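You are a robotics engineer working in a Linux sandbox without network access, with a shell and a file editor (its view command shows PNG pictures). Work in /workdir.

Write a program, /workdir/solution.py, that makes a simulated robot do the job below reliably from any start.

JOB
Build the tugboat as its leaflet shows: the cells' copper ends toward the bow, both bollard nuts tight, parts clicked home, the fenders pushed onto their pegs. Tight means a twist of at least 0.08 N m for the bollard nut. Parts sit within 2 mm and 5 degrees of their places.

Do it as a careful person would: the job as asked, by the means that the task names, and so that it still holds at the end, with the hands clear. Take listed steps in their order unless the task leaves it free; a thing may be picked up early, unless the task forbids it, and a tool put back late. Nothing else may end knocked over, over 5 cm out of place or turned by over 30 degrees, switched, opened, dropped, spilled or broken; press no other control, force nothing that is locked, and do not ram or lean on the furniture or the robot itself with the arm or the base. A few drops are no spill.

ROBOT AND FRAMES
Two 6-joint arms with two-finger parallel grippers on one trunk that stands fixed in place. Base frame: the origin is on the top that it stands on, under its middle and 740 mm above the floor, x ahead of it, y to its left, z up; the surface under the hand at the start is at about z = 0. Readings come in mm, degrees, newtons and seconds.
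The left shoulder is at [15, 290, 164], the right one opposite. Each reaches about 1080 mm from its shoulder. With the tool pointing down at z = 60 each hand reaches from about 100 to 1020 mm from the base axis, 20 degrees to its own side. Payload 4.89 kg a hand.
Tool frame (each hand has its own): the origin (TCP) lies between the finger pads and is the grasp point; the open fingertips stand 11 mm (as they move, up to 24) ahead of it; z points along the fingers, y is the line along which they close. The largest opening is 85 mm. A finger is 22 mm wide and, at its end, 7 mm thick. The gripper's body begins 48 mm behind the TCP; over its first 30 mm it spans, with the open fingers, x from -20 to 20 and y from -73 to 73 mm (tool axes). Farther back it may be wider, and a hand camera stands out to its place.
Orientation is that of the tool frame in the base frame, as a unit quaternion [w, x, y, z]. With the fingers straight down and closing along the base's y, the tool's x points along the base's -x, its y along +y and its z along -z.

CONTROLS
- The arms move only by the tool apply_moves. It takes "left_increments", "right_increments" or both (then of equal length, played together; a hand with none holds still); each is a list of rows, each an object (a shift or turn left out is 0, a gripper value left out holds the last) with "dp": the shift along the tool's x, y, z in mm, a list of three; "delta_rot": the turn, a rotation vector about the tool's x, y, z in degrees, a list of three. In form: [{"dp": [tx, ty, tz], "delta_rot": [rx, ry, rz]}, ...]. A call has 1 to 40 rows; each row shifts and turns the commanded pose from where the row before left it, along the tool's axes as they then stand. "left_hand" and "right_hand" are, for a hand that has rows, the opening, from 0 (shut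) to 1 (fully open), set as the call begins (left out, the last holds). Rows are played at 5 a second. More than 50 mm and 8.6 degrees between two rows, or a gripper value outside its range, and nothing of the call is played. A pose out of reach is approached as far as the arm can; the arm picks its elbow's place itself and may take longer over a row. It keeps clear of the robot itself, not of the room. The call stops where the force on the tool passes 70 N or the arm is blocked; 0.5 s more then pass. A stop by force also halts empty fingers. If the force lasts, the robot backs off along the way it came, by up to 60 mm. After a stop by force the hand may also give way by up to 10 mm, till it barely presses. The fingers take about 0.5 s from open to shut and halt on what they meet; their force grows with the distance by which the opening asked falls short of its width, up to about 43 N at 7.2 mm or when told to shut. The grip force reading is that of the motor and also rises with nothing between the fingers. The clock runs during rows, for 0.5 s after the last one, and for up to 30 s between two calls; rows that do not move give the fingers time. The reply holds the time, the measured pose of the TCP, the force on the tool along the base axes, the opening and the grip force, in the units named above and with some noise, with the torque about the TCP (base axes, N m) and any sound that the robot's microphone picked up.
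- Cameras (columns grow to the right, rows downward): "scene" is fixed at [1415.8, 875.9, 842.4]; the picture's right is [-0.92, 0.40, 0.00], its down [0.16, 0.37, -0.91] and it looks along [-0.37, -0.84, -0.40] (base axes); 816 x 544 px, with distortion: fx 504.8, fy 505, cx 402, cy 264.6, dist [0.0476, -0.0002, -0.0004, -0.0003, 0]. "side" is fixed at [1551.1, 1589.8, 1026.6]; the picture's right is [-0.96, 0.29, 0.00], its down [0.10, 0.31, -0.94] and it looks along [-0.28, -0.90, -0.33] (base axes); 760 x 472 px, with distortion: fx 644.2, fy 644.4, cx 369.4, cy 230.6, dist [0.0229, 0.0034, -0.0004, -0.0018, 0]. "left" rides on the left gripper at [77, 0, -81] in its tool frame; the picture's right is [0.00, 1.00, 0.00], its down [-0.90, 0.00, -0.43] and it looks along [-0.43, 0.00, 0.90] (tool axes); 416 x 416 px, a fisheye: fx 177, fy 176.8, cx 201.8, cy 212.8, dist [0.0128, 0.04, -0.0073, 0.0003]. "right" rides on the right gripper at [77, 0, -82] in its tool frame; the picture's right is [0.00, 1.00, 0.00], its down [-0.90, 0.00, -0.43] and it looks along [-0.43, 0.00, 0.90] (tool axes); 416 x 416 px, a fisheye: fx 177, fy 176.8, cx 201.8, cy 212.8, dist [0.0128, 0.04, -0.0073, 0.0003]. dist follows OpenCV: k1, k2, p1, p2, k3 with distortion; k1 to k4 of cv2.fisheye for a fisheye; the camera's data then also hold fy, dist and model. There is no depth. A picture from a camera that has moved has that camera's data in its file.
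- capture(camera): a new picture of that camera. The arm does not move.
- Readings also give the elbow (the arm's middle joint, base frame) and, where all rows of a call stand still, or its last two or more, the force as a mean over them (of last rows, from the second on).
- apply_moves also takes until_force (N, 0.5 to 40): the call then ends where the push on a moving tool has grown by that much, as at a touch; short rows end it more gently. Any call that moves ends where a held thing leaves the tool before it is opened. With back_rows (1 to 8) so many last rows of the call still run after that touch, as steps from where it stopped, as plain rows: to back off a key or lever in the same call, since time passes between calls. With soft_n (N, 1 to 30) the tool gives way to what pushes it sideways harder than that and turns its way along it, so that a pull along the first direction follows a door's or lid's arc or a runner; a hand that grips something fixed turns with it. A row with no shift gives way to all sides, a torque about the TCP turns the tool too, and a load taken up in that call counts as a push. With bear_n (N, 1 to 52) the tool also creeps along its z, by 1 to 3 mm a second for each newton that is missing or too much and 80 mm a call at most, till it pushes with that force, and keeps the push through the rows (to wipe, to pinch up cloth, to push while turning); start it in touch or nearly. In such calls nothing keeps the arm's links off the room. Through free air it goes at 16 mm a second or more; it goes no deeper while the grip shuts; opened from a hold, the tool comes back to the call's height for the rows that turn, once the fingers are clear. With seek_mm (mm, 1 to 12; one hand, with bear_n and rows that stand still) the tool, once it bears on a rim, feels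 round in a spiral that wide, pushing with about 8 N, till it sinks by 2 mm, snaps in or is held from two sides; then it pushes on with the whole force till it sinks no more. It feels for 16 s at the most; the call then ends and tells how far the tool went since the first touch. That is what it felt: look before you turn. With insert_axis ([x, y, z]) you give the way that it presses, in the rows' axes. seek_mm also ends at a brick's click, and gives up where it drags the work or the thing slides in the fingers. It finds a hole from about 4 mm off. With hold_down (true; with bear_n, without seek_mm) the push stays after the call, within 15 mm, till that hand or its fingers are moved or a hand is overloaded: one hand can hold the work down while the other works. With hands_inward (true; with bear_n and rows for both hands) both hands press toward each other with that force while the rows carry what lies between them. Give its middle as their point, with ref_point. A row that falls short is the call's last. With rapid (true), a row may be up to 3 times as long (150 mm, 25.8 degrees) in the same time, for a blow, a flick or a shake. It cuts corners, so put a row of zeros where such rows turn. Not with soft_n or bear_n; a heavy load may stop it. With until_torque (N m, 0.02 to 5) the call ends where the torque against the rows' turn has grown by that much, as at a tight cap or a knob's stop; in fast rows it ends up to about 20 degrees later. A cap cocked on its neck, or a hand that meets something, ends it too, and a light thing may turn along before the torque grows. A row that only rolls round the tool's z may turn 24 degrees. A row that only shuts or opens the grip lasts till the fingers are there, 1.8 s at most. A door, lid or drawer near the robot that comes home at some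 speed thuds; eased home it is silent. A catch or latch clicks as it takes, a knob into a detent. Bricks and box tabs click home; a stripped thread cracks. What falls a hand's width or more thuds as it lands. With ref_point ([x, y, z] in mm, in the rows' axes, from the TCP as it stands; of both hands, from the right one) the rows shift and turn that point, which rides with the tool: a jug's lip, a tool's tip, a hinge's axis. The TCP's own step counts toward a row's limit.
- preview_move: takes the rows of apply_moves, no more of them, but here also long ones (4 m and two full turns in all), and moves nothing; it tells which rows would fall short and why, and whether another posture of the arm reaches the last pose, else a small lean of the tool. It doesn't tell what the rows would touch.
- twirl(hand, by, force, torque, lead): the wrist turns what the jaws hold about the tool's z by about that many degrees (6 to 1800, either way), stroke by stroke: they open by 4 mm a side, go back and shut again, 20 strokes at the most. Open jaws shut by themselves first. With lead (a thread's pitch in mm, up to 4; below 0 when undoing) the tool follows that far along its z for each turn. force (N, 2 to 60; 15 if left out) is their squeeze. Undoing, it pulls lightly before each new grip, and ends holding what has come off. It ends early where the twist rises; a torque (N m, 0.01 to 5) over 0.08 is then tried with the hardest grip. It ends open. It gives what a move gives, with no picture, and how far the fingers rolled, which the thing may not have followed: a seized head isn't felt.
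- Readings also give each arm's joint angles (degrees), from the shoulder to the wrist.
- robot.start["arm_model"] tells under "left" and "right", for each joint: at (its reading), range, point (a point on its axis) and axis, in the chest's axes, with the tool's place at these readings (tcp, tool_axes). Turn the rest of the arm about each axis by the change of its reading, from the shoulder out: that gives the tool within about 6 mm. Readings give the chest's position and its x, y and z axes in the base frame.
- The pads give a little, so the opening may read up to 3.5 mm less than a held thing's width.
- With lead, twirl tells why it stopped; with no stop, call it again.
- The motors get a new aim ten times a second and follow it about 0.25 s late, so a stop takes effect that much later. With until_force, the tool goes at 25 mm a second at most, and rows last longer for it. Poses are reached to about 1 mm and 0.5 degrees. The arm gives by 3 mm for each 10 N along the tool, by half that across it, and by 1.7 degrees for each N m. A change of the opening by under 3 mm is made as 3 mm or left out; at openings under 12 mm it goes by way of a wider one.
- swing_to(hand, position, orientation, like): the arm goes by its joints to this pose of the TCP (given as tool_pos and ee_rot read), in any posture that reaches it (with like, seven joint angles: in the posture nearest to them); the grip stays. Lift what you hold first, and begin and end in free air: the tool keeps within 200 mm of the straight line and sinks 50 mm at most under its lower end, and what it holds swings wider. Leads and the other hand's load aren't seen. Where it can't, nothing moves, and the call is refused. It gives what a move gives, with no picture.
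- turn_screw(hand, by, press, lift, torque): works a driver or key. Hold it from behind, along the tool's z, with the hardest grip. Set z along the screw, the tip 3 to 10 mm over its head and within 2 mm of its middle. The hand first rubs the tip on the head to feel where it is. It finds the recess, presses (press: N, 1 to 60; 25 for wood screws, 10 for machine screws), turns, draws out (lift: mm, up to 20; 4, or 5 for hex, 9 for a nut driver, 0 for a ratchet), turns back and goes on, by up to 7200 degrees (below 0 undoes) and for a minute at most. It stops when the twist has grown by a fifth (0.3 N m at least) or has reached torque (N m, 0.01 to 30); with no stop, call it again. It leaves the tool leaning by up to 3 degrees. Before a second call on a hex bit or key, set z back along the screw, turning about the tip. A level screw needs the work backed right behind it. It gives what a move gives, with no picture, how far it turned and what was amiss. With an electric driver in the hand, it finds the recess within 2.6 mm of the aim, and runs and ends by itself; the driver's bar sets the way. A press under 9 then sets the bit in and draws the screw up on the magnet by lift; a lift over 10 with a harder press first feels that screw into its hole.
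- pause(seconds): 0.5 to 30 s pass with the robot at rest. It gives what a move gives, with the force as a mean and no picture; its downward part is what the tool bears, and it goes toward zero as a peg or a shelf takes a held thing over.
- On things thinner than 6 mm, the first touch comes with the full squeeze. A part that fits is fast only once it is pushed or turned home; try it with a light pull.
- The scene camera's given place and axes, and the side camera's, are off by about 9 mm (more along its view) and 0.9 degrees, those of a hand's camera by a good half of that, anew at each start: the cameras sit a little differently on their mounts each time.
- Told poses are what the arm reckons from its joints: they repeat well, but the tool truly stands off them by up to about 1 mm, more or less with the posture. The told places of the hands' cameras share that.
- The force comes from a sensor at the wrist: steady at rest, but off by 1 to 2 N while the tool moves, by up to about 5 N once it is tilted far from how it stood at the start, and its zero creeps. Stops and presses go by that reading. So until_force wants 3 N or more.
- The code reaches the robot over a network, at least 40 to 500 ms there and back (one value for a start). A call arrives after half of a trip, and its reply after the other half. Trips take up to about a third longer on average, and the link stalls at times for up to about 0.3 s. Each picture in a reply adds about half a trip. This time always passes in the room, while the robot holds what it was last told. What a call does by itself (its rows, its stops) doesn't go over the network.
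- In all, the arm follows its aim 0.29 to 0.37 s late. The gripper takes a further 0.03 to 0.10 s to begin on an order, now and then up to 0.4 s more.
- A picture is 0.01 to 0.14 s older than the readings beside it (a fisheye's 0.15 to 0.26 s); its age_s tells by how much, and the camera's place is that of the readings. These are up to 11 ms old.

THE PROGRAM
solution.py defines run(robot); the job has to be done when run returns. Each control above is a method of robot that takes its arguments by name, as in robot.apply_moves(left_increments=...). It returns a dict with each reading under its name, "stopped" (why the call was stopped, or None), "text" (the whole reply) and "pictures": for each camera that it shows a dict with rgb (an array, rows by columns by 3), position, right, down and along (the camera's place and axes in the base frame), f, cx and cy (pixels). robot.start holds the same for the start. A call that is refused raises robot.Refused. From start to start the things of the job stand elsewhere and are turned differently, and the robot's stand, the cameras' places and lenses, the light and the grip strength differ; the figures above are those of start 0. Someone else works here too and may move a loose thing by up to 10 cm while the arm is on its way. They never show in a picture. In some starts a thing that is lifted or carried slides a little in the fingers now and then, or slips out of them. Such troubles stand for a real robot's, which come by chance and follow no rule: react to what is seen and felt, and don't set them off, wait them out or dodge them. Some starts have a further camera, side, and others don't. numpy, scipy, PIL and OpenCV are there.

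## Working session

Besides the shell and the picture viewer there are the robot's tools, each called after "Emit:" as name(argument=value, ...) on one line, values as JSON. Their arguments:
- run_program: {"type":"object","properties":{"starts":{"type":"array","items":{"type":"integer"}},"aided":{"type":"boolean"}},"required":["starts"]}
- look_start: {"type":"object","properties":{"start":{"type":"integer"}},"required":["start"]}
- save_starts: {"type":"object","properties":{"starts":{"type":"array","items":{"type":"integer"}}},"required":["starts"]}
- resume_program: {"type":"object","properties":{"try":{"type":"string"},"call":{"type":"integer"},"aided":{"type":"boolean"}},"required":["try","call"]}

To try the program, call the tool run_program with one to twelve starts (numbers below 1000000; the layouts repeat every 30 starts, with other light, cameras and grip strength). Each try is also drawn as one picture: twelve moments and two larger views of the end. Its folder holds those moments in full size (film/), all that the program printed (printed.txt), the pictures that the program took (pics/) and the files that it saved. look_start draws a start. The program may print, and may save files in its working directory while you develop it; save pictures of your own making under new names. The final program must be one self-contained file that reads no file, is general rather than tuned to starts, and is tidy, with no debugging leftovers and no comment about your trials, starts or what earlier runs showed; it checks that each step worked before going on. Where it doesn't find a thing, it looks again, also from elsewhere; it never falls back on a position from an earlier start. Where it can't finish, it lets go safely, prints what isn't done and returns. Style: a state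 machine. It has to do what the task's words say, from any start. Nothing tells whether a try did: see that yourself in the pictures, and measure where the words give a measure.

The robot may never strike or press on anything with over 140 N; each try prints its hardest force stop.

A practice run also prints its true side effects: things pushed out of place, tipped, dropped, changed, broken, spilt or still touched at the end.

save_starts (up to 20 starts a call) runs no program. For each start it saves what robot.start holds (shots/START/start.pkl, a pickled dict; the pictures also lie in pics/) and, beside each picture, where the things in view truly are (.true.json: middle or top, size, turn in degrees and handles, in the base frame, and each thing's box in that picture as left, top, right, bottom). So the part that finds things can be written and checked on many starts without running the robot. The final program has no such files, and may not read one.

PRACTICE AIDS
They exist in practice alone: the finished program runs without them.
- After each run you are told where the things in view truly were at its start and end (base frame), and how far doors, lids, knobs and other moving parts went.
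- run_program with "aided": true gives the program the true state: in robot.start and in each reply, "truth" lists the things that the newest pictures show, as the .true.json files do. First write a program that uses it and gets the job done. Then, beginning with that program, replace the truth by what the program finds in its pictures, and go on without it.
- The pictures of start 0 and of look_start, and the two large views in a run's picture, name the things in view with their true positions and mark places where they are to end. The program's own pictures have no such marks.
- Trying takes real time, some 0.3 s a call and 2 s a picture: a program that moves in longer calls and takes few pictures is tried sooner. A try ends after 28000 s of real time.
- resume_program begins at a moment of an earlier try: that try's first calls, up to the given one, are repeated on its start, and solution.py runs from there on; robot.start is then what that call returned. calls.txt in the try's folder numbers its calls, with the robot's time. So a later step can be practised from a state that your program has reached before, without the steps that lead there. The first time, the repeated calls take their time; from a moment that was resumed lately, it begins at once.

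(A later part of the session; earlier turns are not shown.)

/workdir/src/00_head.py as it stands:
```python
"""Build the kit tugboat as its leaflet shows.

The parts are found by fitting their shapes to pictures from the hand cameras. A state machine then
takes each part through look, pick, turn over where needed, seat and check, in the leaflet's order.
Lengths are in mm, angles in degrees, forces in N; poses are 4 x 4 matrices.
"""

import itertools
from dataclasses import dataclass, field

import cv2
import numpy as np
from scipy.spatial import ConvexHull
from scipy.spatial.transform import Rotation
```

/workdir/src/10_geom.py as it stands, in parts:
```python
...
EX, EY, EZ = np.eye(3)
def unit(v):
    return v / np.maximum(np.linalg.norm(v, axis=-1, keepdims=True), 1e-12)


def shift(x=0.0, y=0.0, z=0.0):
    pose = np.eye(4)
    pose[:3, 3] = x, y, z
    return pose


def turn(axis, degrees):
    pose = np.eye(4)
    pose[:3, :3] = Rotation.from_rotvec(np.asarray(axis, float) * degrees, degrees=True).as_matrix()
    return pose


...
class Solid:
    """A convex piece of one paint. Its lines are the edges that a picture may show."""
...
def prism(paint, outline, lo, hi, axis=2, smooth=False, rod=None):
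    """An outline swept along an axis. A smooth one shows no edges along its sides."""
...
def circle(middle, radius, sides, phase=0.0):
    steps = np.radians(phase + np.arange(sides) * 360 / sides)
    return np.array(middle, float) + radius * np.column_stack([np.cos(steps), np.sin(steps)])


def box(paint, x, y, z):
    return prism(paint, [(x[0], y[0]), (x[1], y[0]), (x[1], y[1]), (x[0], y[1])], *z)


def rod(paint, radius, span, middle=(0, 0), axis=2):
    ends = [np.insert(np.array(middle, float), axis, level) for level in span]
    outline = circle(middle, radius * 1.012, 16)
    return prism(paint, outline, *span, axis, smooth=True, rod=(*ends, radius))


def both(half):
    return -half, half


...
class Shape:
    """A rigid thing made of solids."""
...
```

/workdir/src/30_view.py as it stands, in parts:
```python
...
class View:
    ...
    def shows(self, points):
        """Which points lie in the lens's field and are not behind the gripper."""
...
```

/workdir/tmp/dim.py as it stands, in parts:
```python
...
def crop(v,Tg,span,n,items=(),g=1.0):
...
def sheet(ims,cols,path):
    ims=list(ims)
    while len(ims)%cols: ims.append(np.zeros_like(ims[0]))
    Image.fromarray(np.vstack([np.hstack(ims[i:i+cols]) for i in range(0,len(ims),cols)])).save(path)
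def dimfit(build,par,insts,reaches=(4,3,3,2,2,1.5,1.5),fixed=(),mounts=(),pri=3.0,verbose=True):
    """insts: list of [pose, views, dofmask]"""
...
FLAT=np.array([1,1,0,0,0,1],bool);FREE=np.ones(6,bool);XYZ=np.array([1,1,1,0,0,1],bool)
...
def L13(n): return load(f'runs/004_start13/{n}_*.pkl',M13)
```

View /workdir/tmp/a.png

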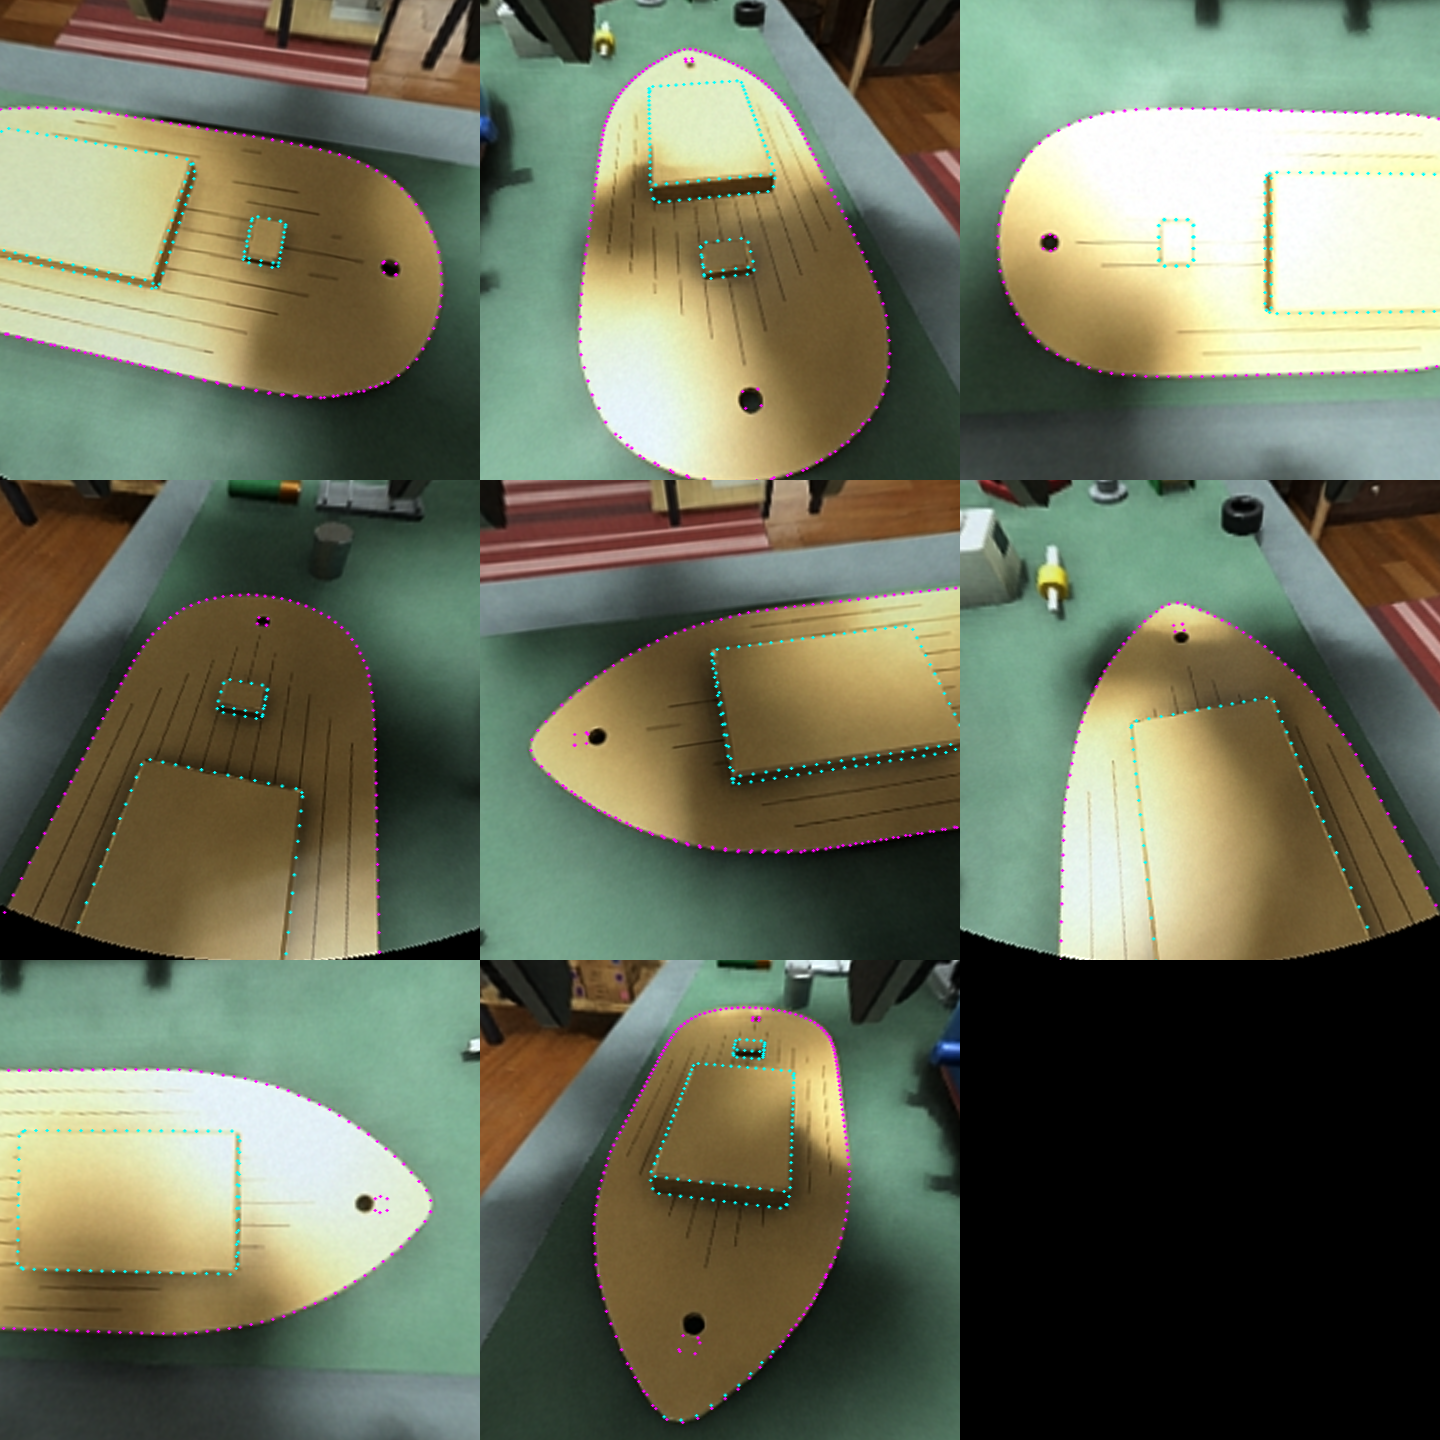

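```bash
cd /workdir; cat > tmp/a.py <<'E'
exec(open('tmp/dim.py').read())
XS=[-120,-118.5,-115.5,-110.5,-103.5,-94.5,-83.5,-69.5,-50,30,50.5,65.5,80.5,95.5,107.5,114,116.5]
HW=[3,10,19.7,29,36.4,41.5,45.4,47.4,48,47.6,44.6,40.5,33.8,24.3,13.9,6.5,1.5]
OL=np.array([(x,w) for x,w in zip(XS,HW)]+[(x,-w) for x,w in zip(XS,HW)][::-1])
def inset(ol,d):
    t=unit(np.roll(ol,-1,0)-np.roll(ol,1,0));n=np.column_stack([t[:,1],-t[:,0]])
    return ol+n*d
def scaled(dx0,dx1,dy):
    x=OL[:,0];return np.column_stack([x+np.where(x<0,-x/120*dx0,-x/116.5*dx1),OL[:,1]*(48-dy)/48])
def ring(paint,mid,ri,ro,z0,z1):
    a,b=circle(mid,ri*1.01,12),circle(mid,ro*1.01,12);S=[]
    for k in range(12):
        q=[a[k],a[k-1],b[k-1],b[k]];ln=[np.c_[np.array(e),[z1,z1]] for e in((a[k],a[k-1]),(b[k],b[k-1]))]
        S.append(Solid(paint,[(*p,z) for p in q for z in(z0,z1)],ln))
    return S
def hull(rz,o0,o1,oy,i0,i1,iy,fz,f0,f1,fy,pz,py,a0,a1,b0,b1,wz,r0,r1,ri,ro,rtz,m0,m1,my,mw,mz,s0,s1,pr,ptz,sr,sz,g0,g1,gz,gr,gy,c0,c1,cl,cw,cz,cy,cd):
    O,I,Fl=scaled(o0,o1,oy),scaled(i0,i1,iy),scaled(f0,f1,fy);S=[]
    for k in range(len(O)):
        top=lambda A,z:np.array([(*A[k],z),(*A[k-1],z)])
        S.append(Solid(BLUE,np.vstack([top(O,rz),top(I,rz),top(Fl,fz),top((O+Fl*2)/3,fz)]),[top(O,rz),top(I,rz),top(Fl,fz+0.1)]))
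    S.append(Solid(BLUE,[(*p,z) for p in Fl for z in(0,fz)]))
    S+=[box(BLACK,(a1,b0),both(py),(fz,pz)),box(BLACK,(a0,a1),both(py),(fz,wz)),box(BLACK,(b0,b1),both(py),(fz,wz))]
    for x in(r0,r1): S+=ring(BLUE,(x,0),ri,ro,fz,rtz)
    S+=[box(BLUE,(m0,m0+mw),both(my),(fz,mz)),box(BLUE,(m1-mw,m1),both(my),(fz,mz))]+[box(BLUE,(m0,m1),sorted((s*my,s*(my-mw))),(fz,mz)) for s in(1,-1)]
    for x in(s0,s1): S+=[rod(BLUE,pr,(fz,ptz),(x,0)),rod(STEEL,sr,(ptz,sz),(x,0))]
    for x in(g0,g1):
        for s in(1,-1): S.append(rod(BLUE,gr,sorted((s*45,s*gy)),(x,gz),axis=1))
    for x in(c0,c1):
        for y in(cy+cd,cy-cd,-cy+cd,-cy-cd): S.append(box(HOLE,(x-cl,x+cl),(y-cw,y+cw),(pz,cz)))
    return Shape(S,2.5)
par=dict(rz=43,o0=0,o1=0,oy=0,i0=4,i1=6,iy=4,fz=11,f0=12,f1=20,fy=9,pz=13.2,py=26,a0=-47,a1=-44,b0=8,b1=11,wz=24,r0=33.5,r1=65.5,ri=10.5,ro=13,rtz=16,m0=-84.5,m1=-52.5,my=13.5,mw=3,mz=15,s0=-102,s1=94,pr=6,ptz=43,sr=3,sz=60,g0=-44,g1=14,gz=28,gr=6,gy=61,c0=-37,c1=1,cl=2.5,cw=1,cz=19,cy=15,cd=9)
V=L13('hull')
I=[[shift(458.2,-10.5,9)@turn(EZ,90),V,np.array([1,0,0,0,0,1],bool)]]
par,sh=dimfit(hull,par,I,reaches=(5,4,3,3,2,2,1.5,1.5))
sheet([crop(V[i],[460,y,25],140,500,[(sh,I[0][0])],0.7) for i,y in ((0,-80),(1,-30),(2,30),(7,-80),(6,-30),(4,40),(8,-80),(9,-30),(11,50))],3,'tmp/a.png')
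E
time python3 tmp/a.py; cp tmp/a.py tmp/fithull.py
```

```text
err 0.26 rz=42.9 o0=-0.0 o1=-0.2 oy=-0.2 i0=4.2 i1=3.9 iy=3.9 fz=7.0 f0=10.8 f1=10.4 fy=8.1 pz=13.2 py=25.9 a0=-46.6 a1=-43.9 b0=7.6 b1=10.7 wz=23.7 r0=33.7 r1=65.6 ri=11.5 ro=12.1 rtz=13.3 m0=-84.2 m1=-52.5 my=13.3 mw=3.0 mz=14.6 s0=-102.1 s1=93.7 pr=5.0 ptz=42.9 sr=2.5 sz=58.9(±0.3) g0=-45.1 g1=15.0 gz=27.8 gr=5.1 gy=61.7 c0=-37.1 c1=0.9 cl=2.4 cw=1.5 cz=19.7 cy=15.0 cd=9.0
   pose [458.72 -10.5    9.  ] [-0.   -0.   90.02]
real	0m22.249s
user	0m34.107s
sys	0m1.432s
```

View /workdir/tmp/a.png

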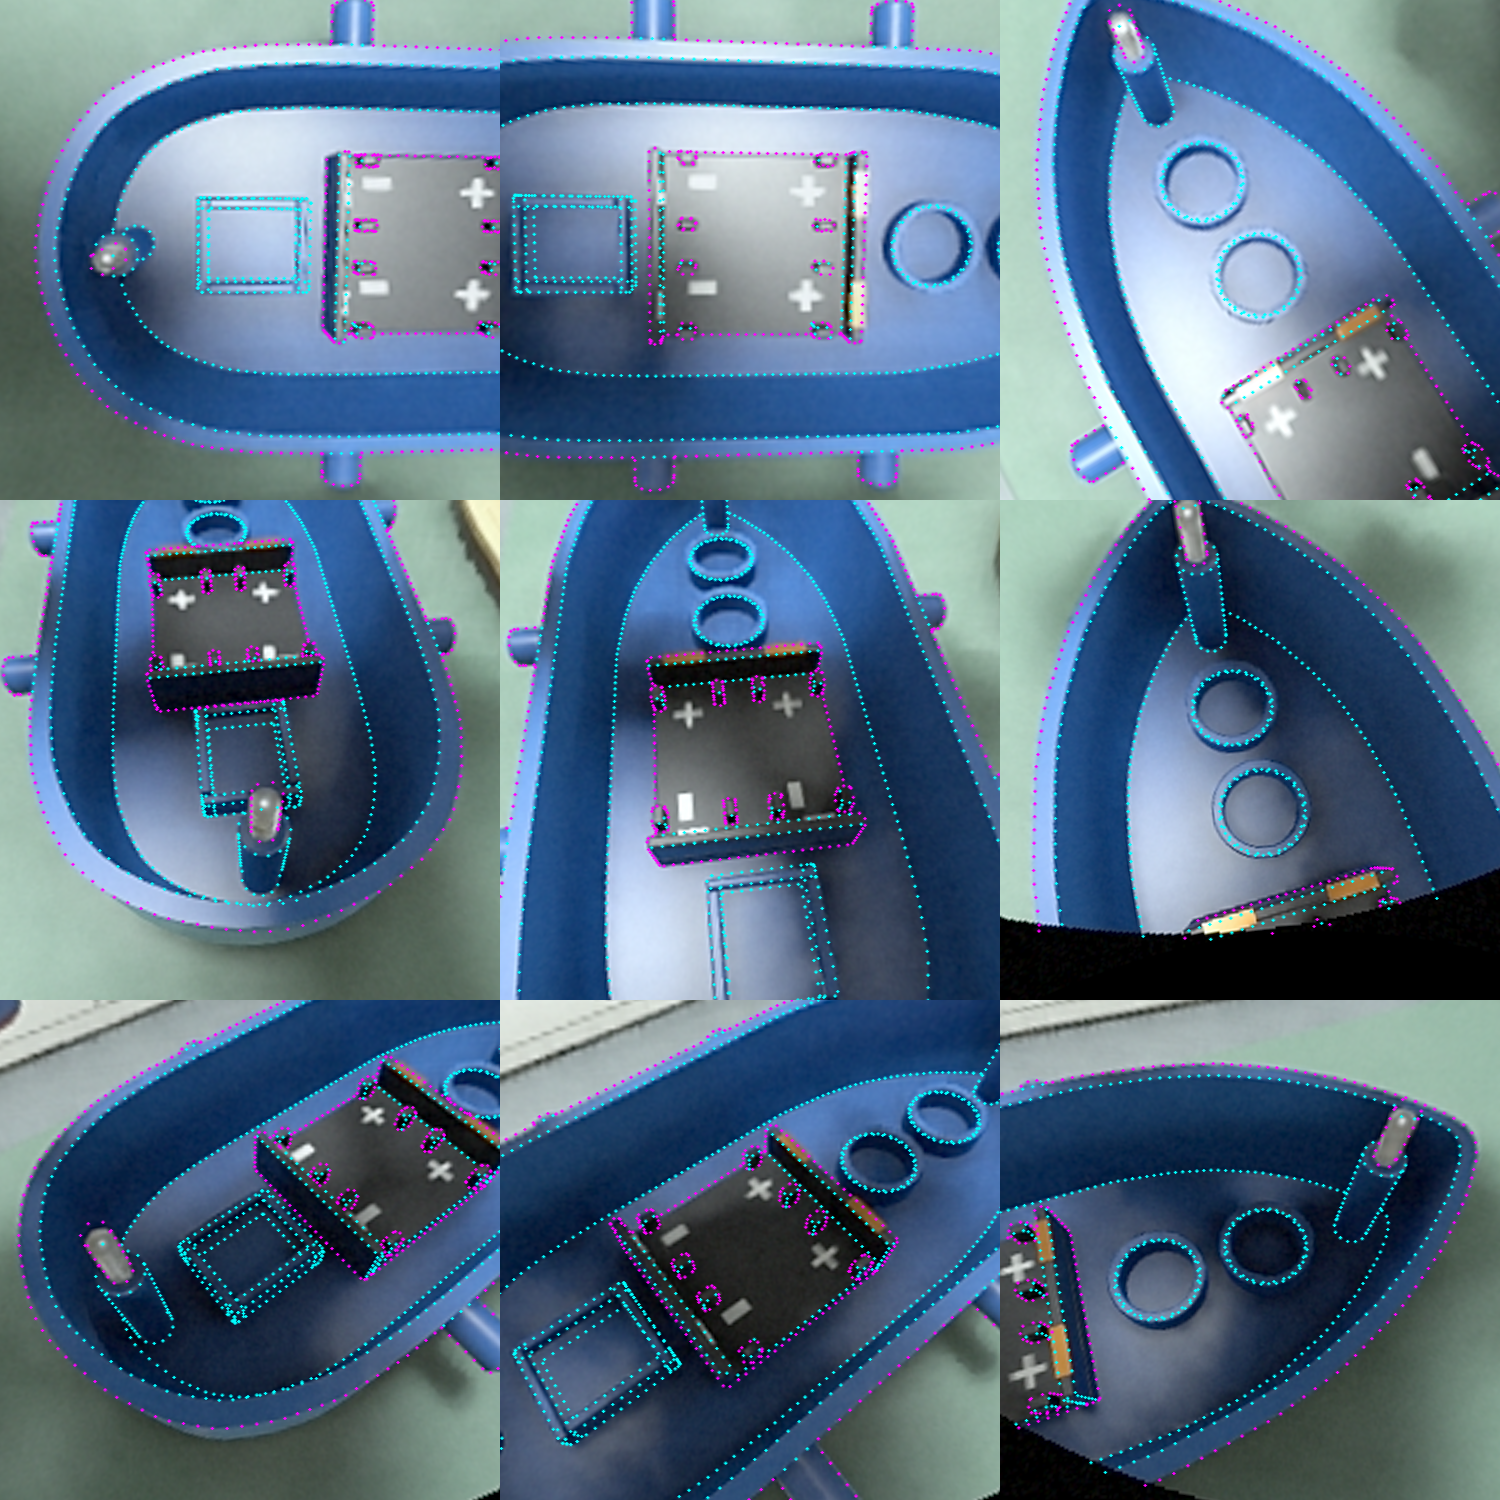

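```bash
cd /workdir; cat > tmp/a.py <<'E'
exec(open('tmp/dim.py').read())
ims=[]
ALL=[v for n in('deck','cradle','rack','motor','cell','wheel','cabin','roof','mast','stand','winch','stack','ring') for v in L13(n)]
def near(c,n=8):
    c=np.array(c,float);V=[v for v in ALL if v.shows(c[None]+[[0,0,0],[15,0,0],[-15,0,0],[0,15,0],[0,-15,0]]).all()]
    return sorted(V,key=lambda v:np.linalg.norm(v.eye-c))[:n]
def go(name,build,par,poses,span,g=1,dof=FLAT,**k):
    print(name);I=[[T,near(T[:3,3]),dof] for T in poses]
    par,sh=dimfit(build,par,I,**k)
    for T,V,_ in I[:1]: ims.extend(crop(v,T[:3,3],span,300,[(sh,T)],g) for v in V[:5])
def motor(x0,x1,x2,x3,x4,x5,r,hy,hz,ch,cy,cz):
    oc=lambda a,b,c:[(a,b-c),(a-c,b),(c-a,b),(-a,b-c),(-a,c-b),(c-a,-b),(a-c,-b),(a,c-b)]
    return Shape([rod(RED,r,(x0,x1),axis=0),rod(STEEL,1,(x1,x2),axis=0),prism(STEEL,oc(hy,hz,ch),x2,x3,0),prism(CREAM,oc(cy,cz,1),x4,x5,0)],2)
go('motor',motor,dict(x0=-18,x1=-10,x2=-7,x3=13,x4=13.5,x5=18,r=3.3,hy=10,hz=8,ch=2,cy=9.5,cz=7.5),[shift(371.7,-351.5,10)@turn(EZ,8)@turn(EX,90)],55,fixed=('x0','ch'))
def cabin(hx,hy,zt,bx0,bx1,by,bz,px,pr,pz,wx,wd,wz,wr):
    S=[box(WHITE,both(hx),both(hy),(-20,zt)),box(WHITE,(bx0,bx1),both(by),(zt,bz)),rod(WHITE,pr,(zt,pz),(px,0))]
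    S+=[rod(GLASS,wr,both(hy+0.2),(wx+k*wd,wz),1) for k in(-1,0,1)]
    return Shape(S,3)
go('cabin',cabin,dict(hx=42,hy=28,zt=12,bx0=3,bx1=33,by=17,bz=17,px=-25,pr=7,pz=20,wx=0,wd=24,wz=-1,wr=5),[shift(426.7,244.5,29)@turn(EZ,2)],120,1.3)
def wheel(hx,hy,zt,bx,by,bz,wz0,wz1,ww,wd,s0,s1):
    S=[box(WHITE,both(hx),both(hy),(-17,zt)),box(WHITE,both(bx),both(by),(zt,bz))]
    S+=[box(GLASS,(hx-1,hx+0.2),(k*wd-ww,k*wd+ww),(wz0,wz1)) for k in(-1,0,1)]+[box(GLASS,(s0,s1),both(hy+0.2),(wz0,wz1))]
    return Shape(S,2.5)
go('wheel',wheel,dict(hx=19,hy=21,zt=13,bx=9,by=10,bz=17,wz0=-2,wz1=9,ww=5,wd=12.5,s0=-4,s1=13),[shift(508.7,161.5,26)@turn(EZ,90)],75,1)
def winch(hx,hy,zb,cx,cy0,cy1,zt,dr,dz,sx,sy):
    return Shape([box(GREEN,both(hx),both(hy),(-12.5,zb)),box(GREEN,both(cx),(cy0,cy1),(zb,zt)),box(GREEN,both(cx),(-cy1,-cy0),(zb,zt)),rod(TAN,dr,both(cy0),(0,dz),1),box(HOLE,both(sx),both(sy),(-12.6,-12))],2)
go('winch',winch,dict(hx=10,hy=15,zb=-4,cx=9,cy0=12,cy1=15,zt=12.5,dr=6.5,dz=5,sx=6.5,sy=8.5),[shift(633.7,261.5,19)@turn(EZ,-76)@turn(EY,94)],55,1,dof=FREE)
def stack(r,z1,r2,z2): return Shape([rod(YELLOW,r,(-22,z1)),rod(YELLOW,r2,(z1,z2))],2)
go('stack',stack,dict(r=13,z1=15,r2=8,z2=22),[shift(650.7,344.5,13)@turn(EZ,-175)@turn(EY,90)],75)
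sheet(ims,5,'tmp/a.png');ims=[]
def roof(hx,hy,z1,r,z2,hr): return Shape([box(RED,both(hx),both(hy),(0,z1)),rod(RED,r,(z1,z2)),rod(HOLE,hr,(z1,z2+0.1))],2.5)
go('roof',roof,dict(hx=24,hy=25,z1=8,r=6.5,z2=16,hr=3.2),[shift(522,289,9)@turn(EZ,45)],90,reaches=(9,7,5,4,3,3,2,2,1.5))
def cap(r,h,hr): return Shape([rod(BLACK,r,(0,h)),rod(HOLE,hr,(1,h+0.1))],2)
go('cap',cap,dict(r=13,h=12,hr=8),[shift(675,195,9)],55,0.6,reaches=(7,5,4,3,3,2,2,1.5))
def mast(r0,z0,z1,r1,z2,r2,z3): return Shape([rod(WHITE,r0,(z0,z1)),rod(YELLOW,r1,(z1,z2)),rod(WHITE,r2,(z2,z3))],2)
go('mast',mast,dict(r0=3.2,z0=-35,z1=-7.5,r1=7.5,z2=7.5,r2=2.2,z3=23),[shift(555,149,16.5)@turn(EZ,-90)@turn(EY,86)],80,dof=FREE,fixed=('z1',),reaches=(7,5,4,3,3,2,2,1.5))
def cell(r,x0,x1,x2): return Shape([rod(GREEN,r,(x0,x1),axis=0),rod(COPPER,r,(x1,x2),axis=0),rod(STEEL,2.5,(x2,x2+1),axis=0)],2)
go('cell',cell,dict(r=7,x0=-25,x1=11,x2=24),[shift(632.7,-250.5,16)@turn(EZ,179),shift(642.7,-311.5,16)@turn(EZ,73)],70,fixed=('x0',))
def nut(r,z1,r2,z2): return Shape([rod(BLACK,r,(-8.5,z1)),rod(BLACK,r2,(z1,z2))],2)
go('nut',nut,dict(r=8.5,z1=4.5,r2=9.5,z2=8.5),[shift(593.7,300.5,17.5),shift(437.7,308.5,17.5)],36,0.5)
def fender(r,h,hr): return Shape([rod(BLACK,r,both(h)),rod(HOLE,hr,both(h+0.1))],2)
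go('fender',fender,dict(r=14,h=5.5,hr=5),[shift(x+.7,y-.5,27)@turn(EY,90) for x in(411,459) for y in(-266,-206)],50,0.5,dof=XYZ)
sheet(ims,5,'tmp/b.png')
E
time python3 tmp/a.py;  cp tmp/a.py tmp/fitparts.py
```

```text
motor
err 0.31 x1=-9.8(±0.3) x2=-6.1(±0.3) x3=13.6 x4=13.6 x5=17.8 r=3.1 hy=10.8 hz=7.2 cy=10.3 cz=7.6
   pose [ 371.5  -352.26   10.  ] [89.86  5.88  5.88]
cabin
err 0.27 hx=41.5 hy=27.6 zt=10.9 bx0=3.8 bx1=34.1 by=17.0 bz=16.1 px=-24.8(±0.3) pr=7.8 pz=20.2(±0.6) wx=0.1 wd=24.2 wz=-0.9(±0.3) wr=5.2
   pose [426.55 244.55  29.  ] [0.   0.   1.92]
wheel
err 0.24 hx=18.8 hy=20.8 zt=13.3 bx=9.7 by=10.0 bz=16.8(±0.3) wz0=-1.2(±0.4) wz1=11.4(±0.3) ww=4.8 wd=11.9 s0=-3.8(±1.3) s1=14.4(±1.0)
   pose [508.63 161.51  26.  ] [-0.   -0.   89.86]
winch
err 0.3 hx=9.1(±0.3) hy=14.6 zb=-4.1 cx=8.7(±0.3) cy0=12.1 cy1=14.7 zt=11.8 dr=6.4 dz=4.1 sx=8.8(±0.3) sy=7.9(±0.5)
   pose [633.68 261.37  20.18] [ 62.02  78.33 -57.27]
stack
err 0.28 r=13.1 z1=15.9 r2=7.6 z2=21.5
   pose [651.75 346.06  13.  ] [ 124.41    6.07 -124.41]
roof
err 0.29 hx=23.6 hy=23.0 z1=10.0 r=4.2(±0.3) z2=16.4(±0.6) hr=1.5(±0.3)
   pose [521.59 285.75   9.  ] [-0.   -0.   45.19]
cap
err 0.38 r=12.8 h=12.4 hr=8.1
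   pose [671.32 194.45   9.  ] [-0.    0.   -1.84]
mast
err 0.27 r0=1.9 z0=-36.5(±0.8) r1=5.4 z2=6.2 r2=0.0 z3=22.4(±0.6)
   pose [553.53 143.82  17.7 ] [ 66.72  70.64 -66.72]
cell
err 0.33 r=7.2 x1=10.7 x2=23.8
   pose [ 632.56 -250.89   16.  ] [  0.    -0.   178.41]
   pose [ 643.18 -311.33   16.  ] [ 0.   -0.   72.78]
nut
err 0.32 r=8.6 z1=3.1(±0.4) r2=9.5 z2=7.2
   pose [593.66 300.62  17.5 ] [ 0.   -0.    0.83]
   pose [437.68 308.55  17.5 ] [0.   0.   2.75]
fender
err 0.39 r=13.7 h=5.2 hr=7.3
   pose [ 411.82 -266.06   26.69] [ 1.48 89.99 -1.48]
   pose [ 411.8  -205.79   26.84] [ 0.83 90.   -0.83]
   pose [ 459.14 -266.06   26.43] [ 0.23 90.   -0.23]
   pose [ 459.   -206.47   27.42] [ 1.36 89.99 -1.36]
real	0m7.634s
user	0m7.183s
sys	0m0.438s
```

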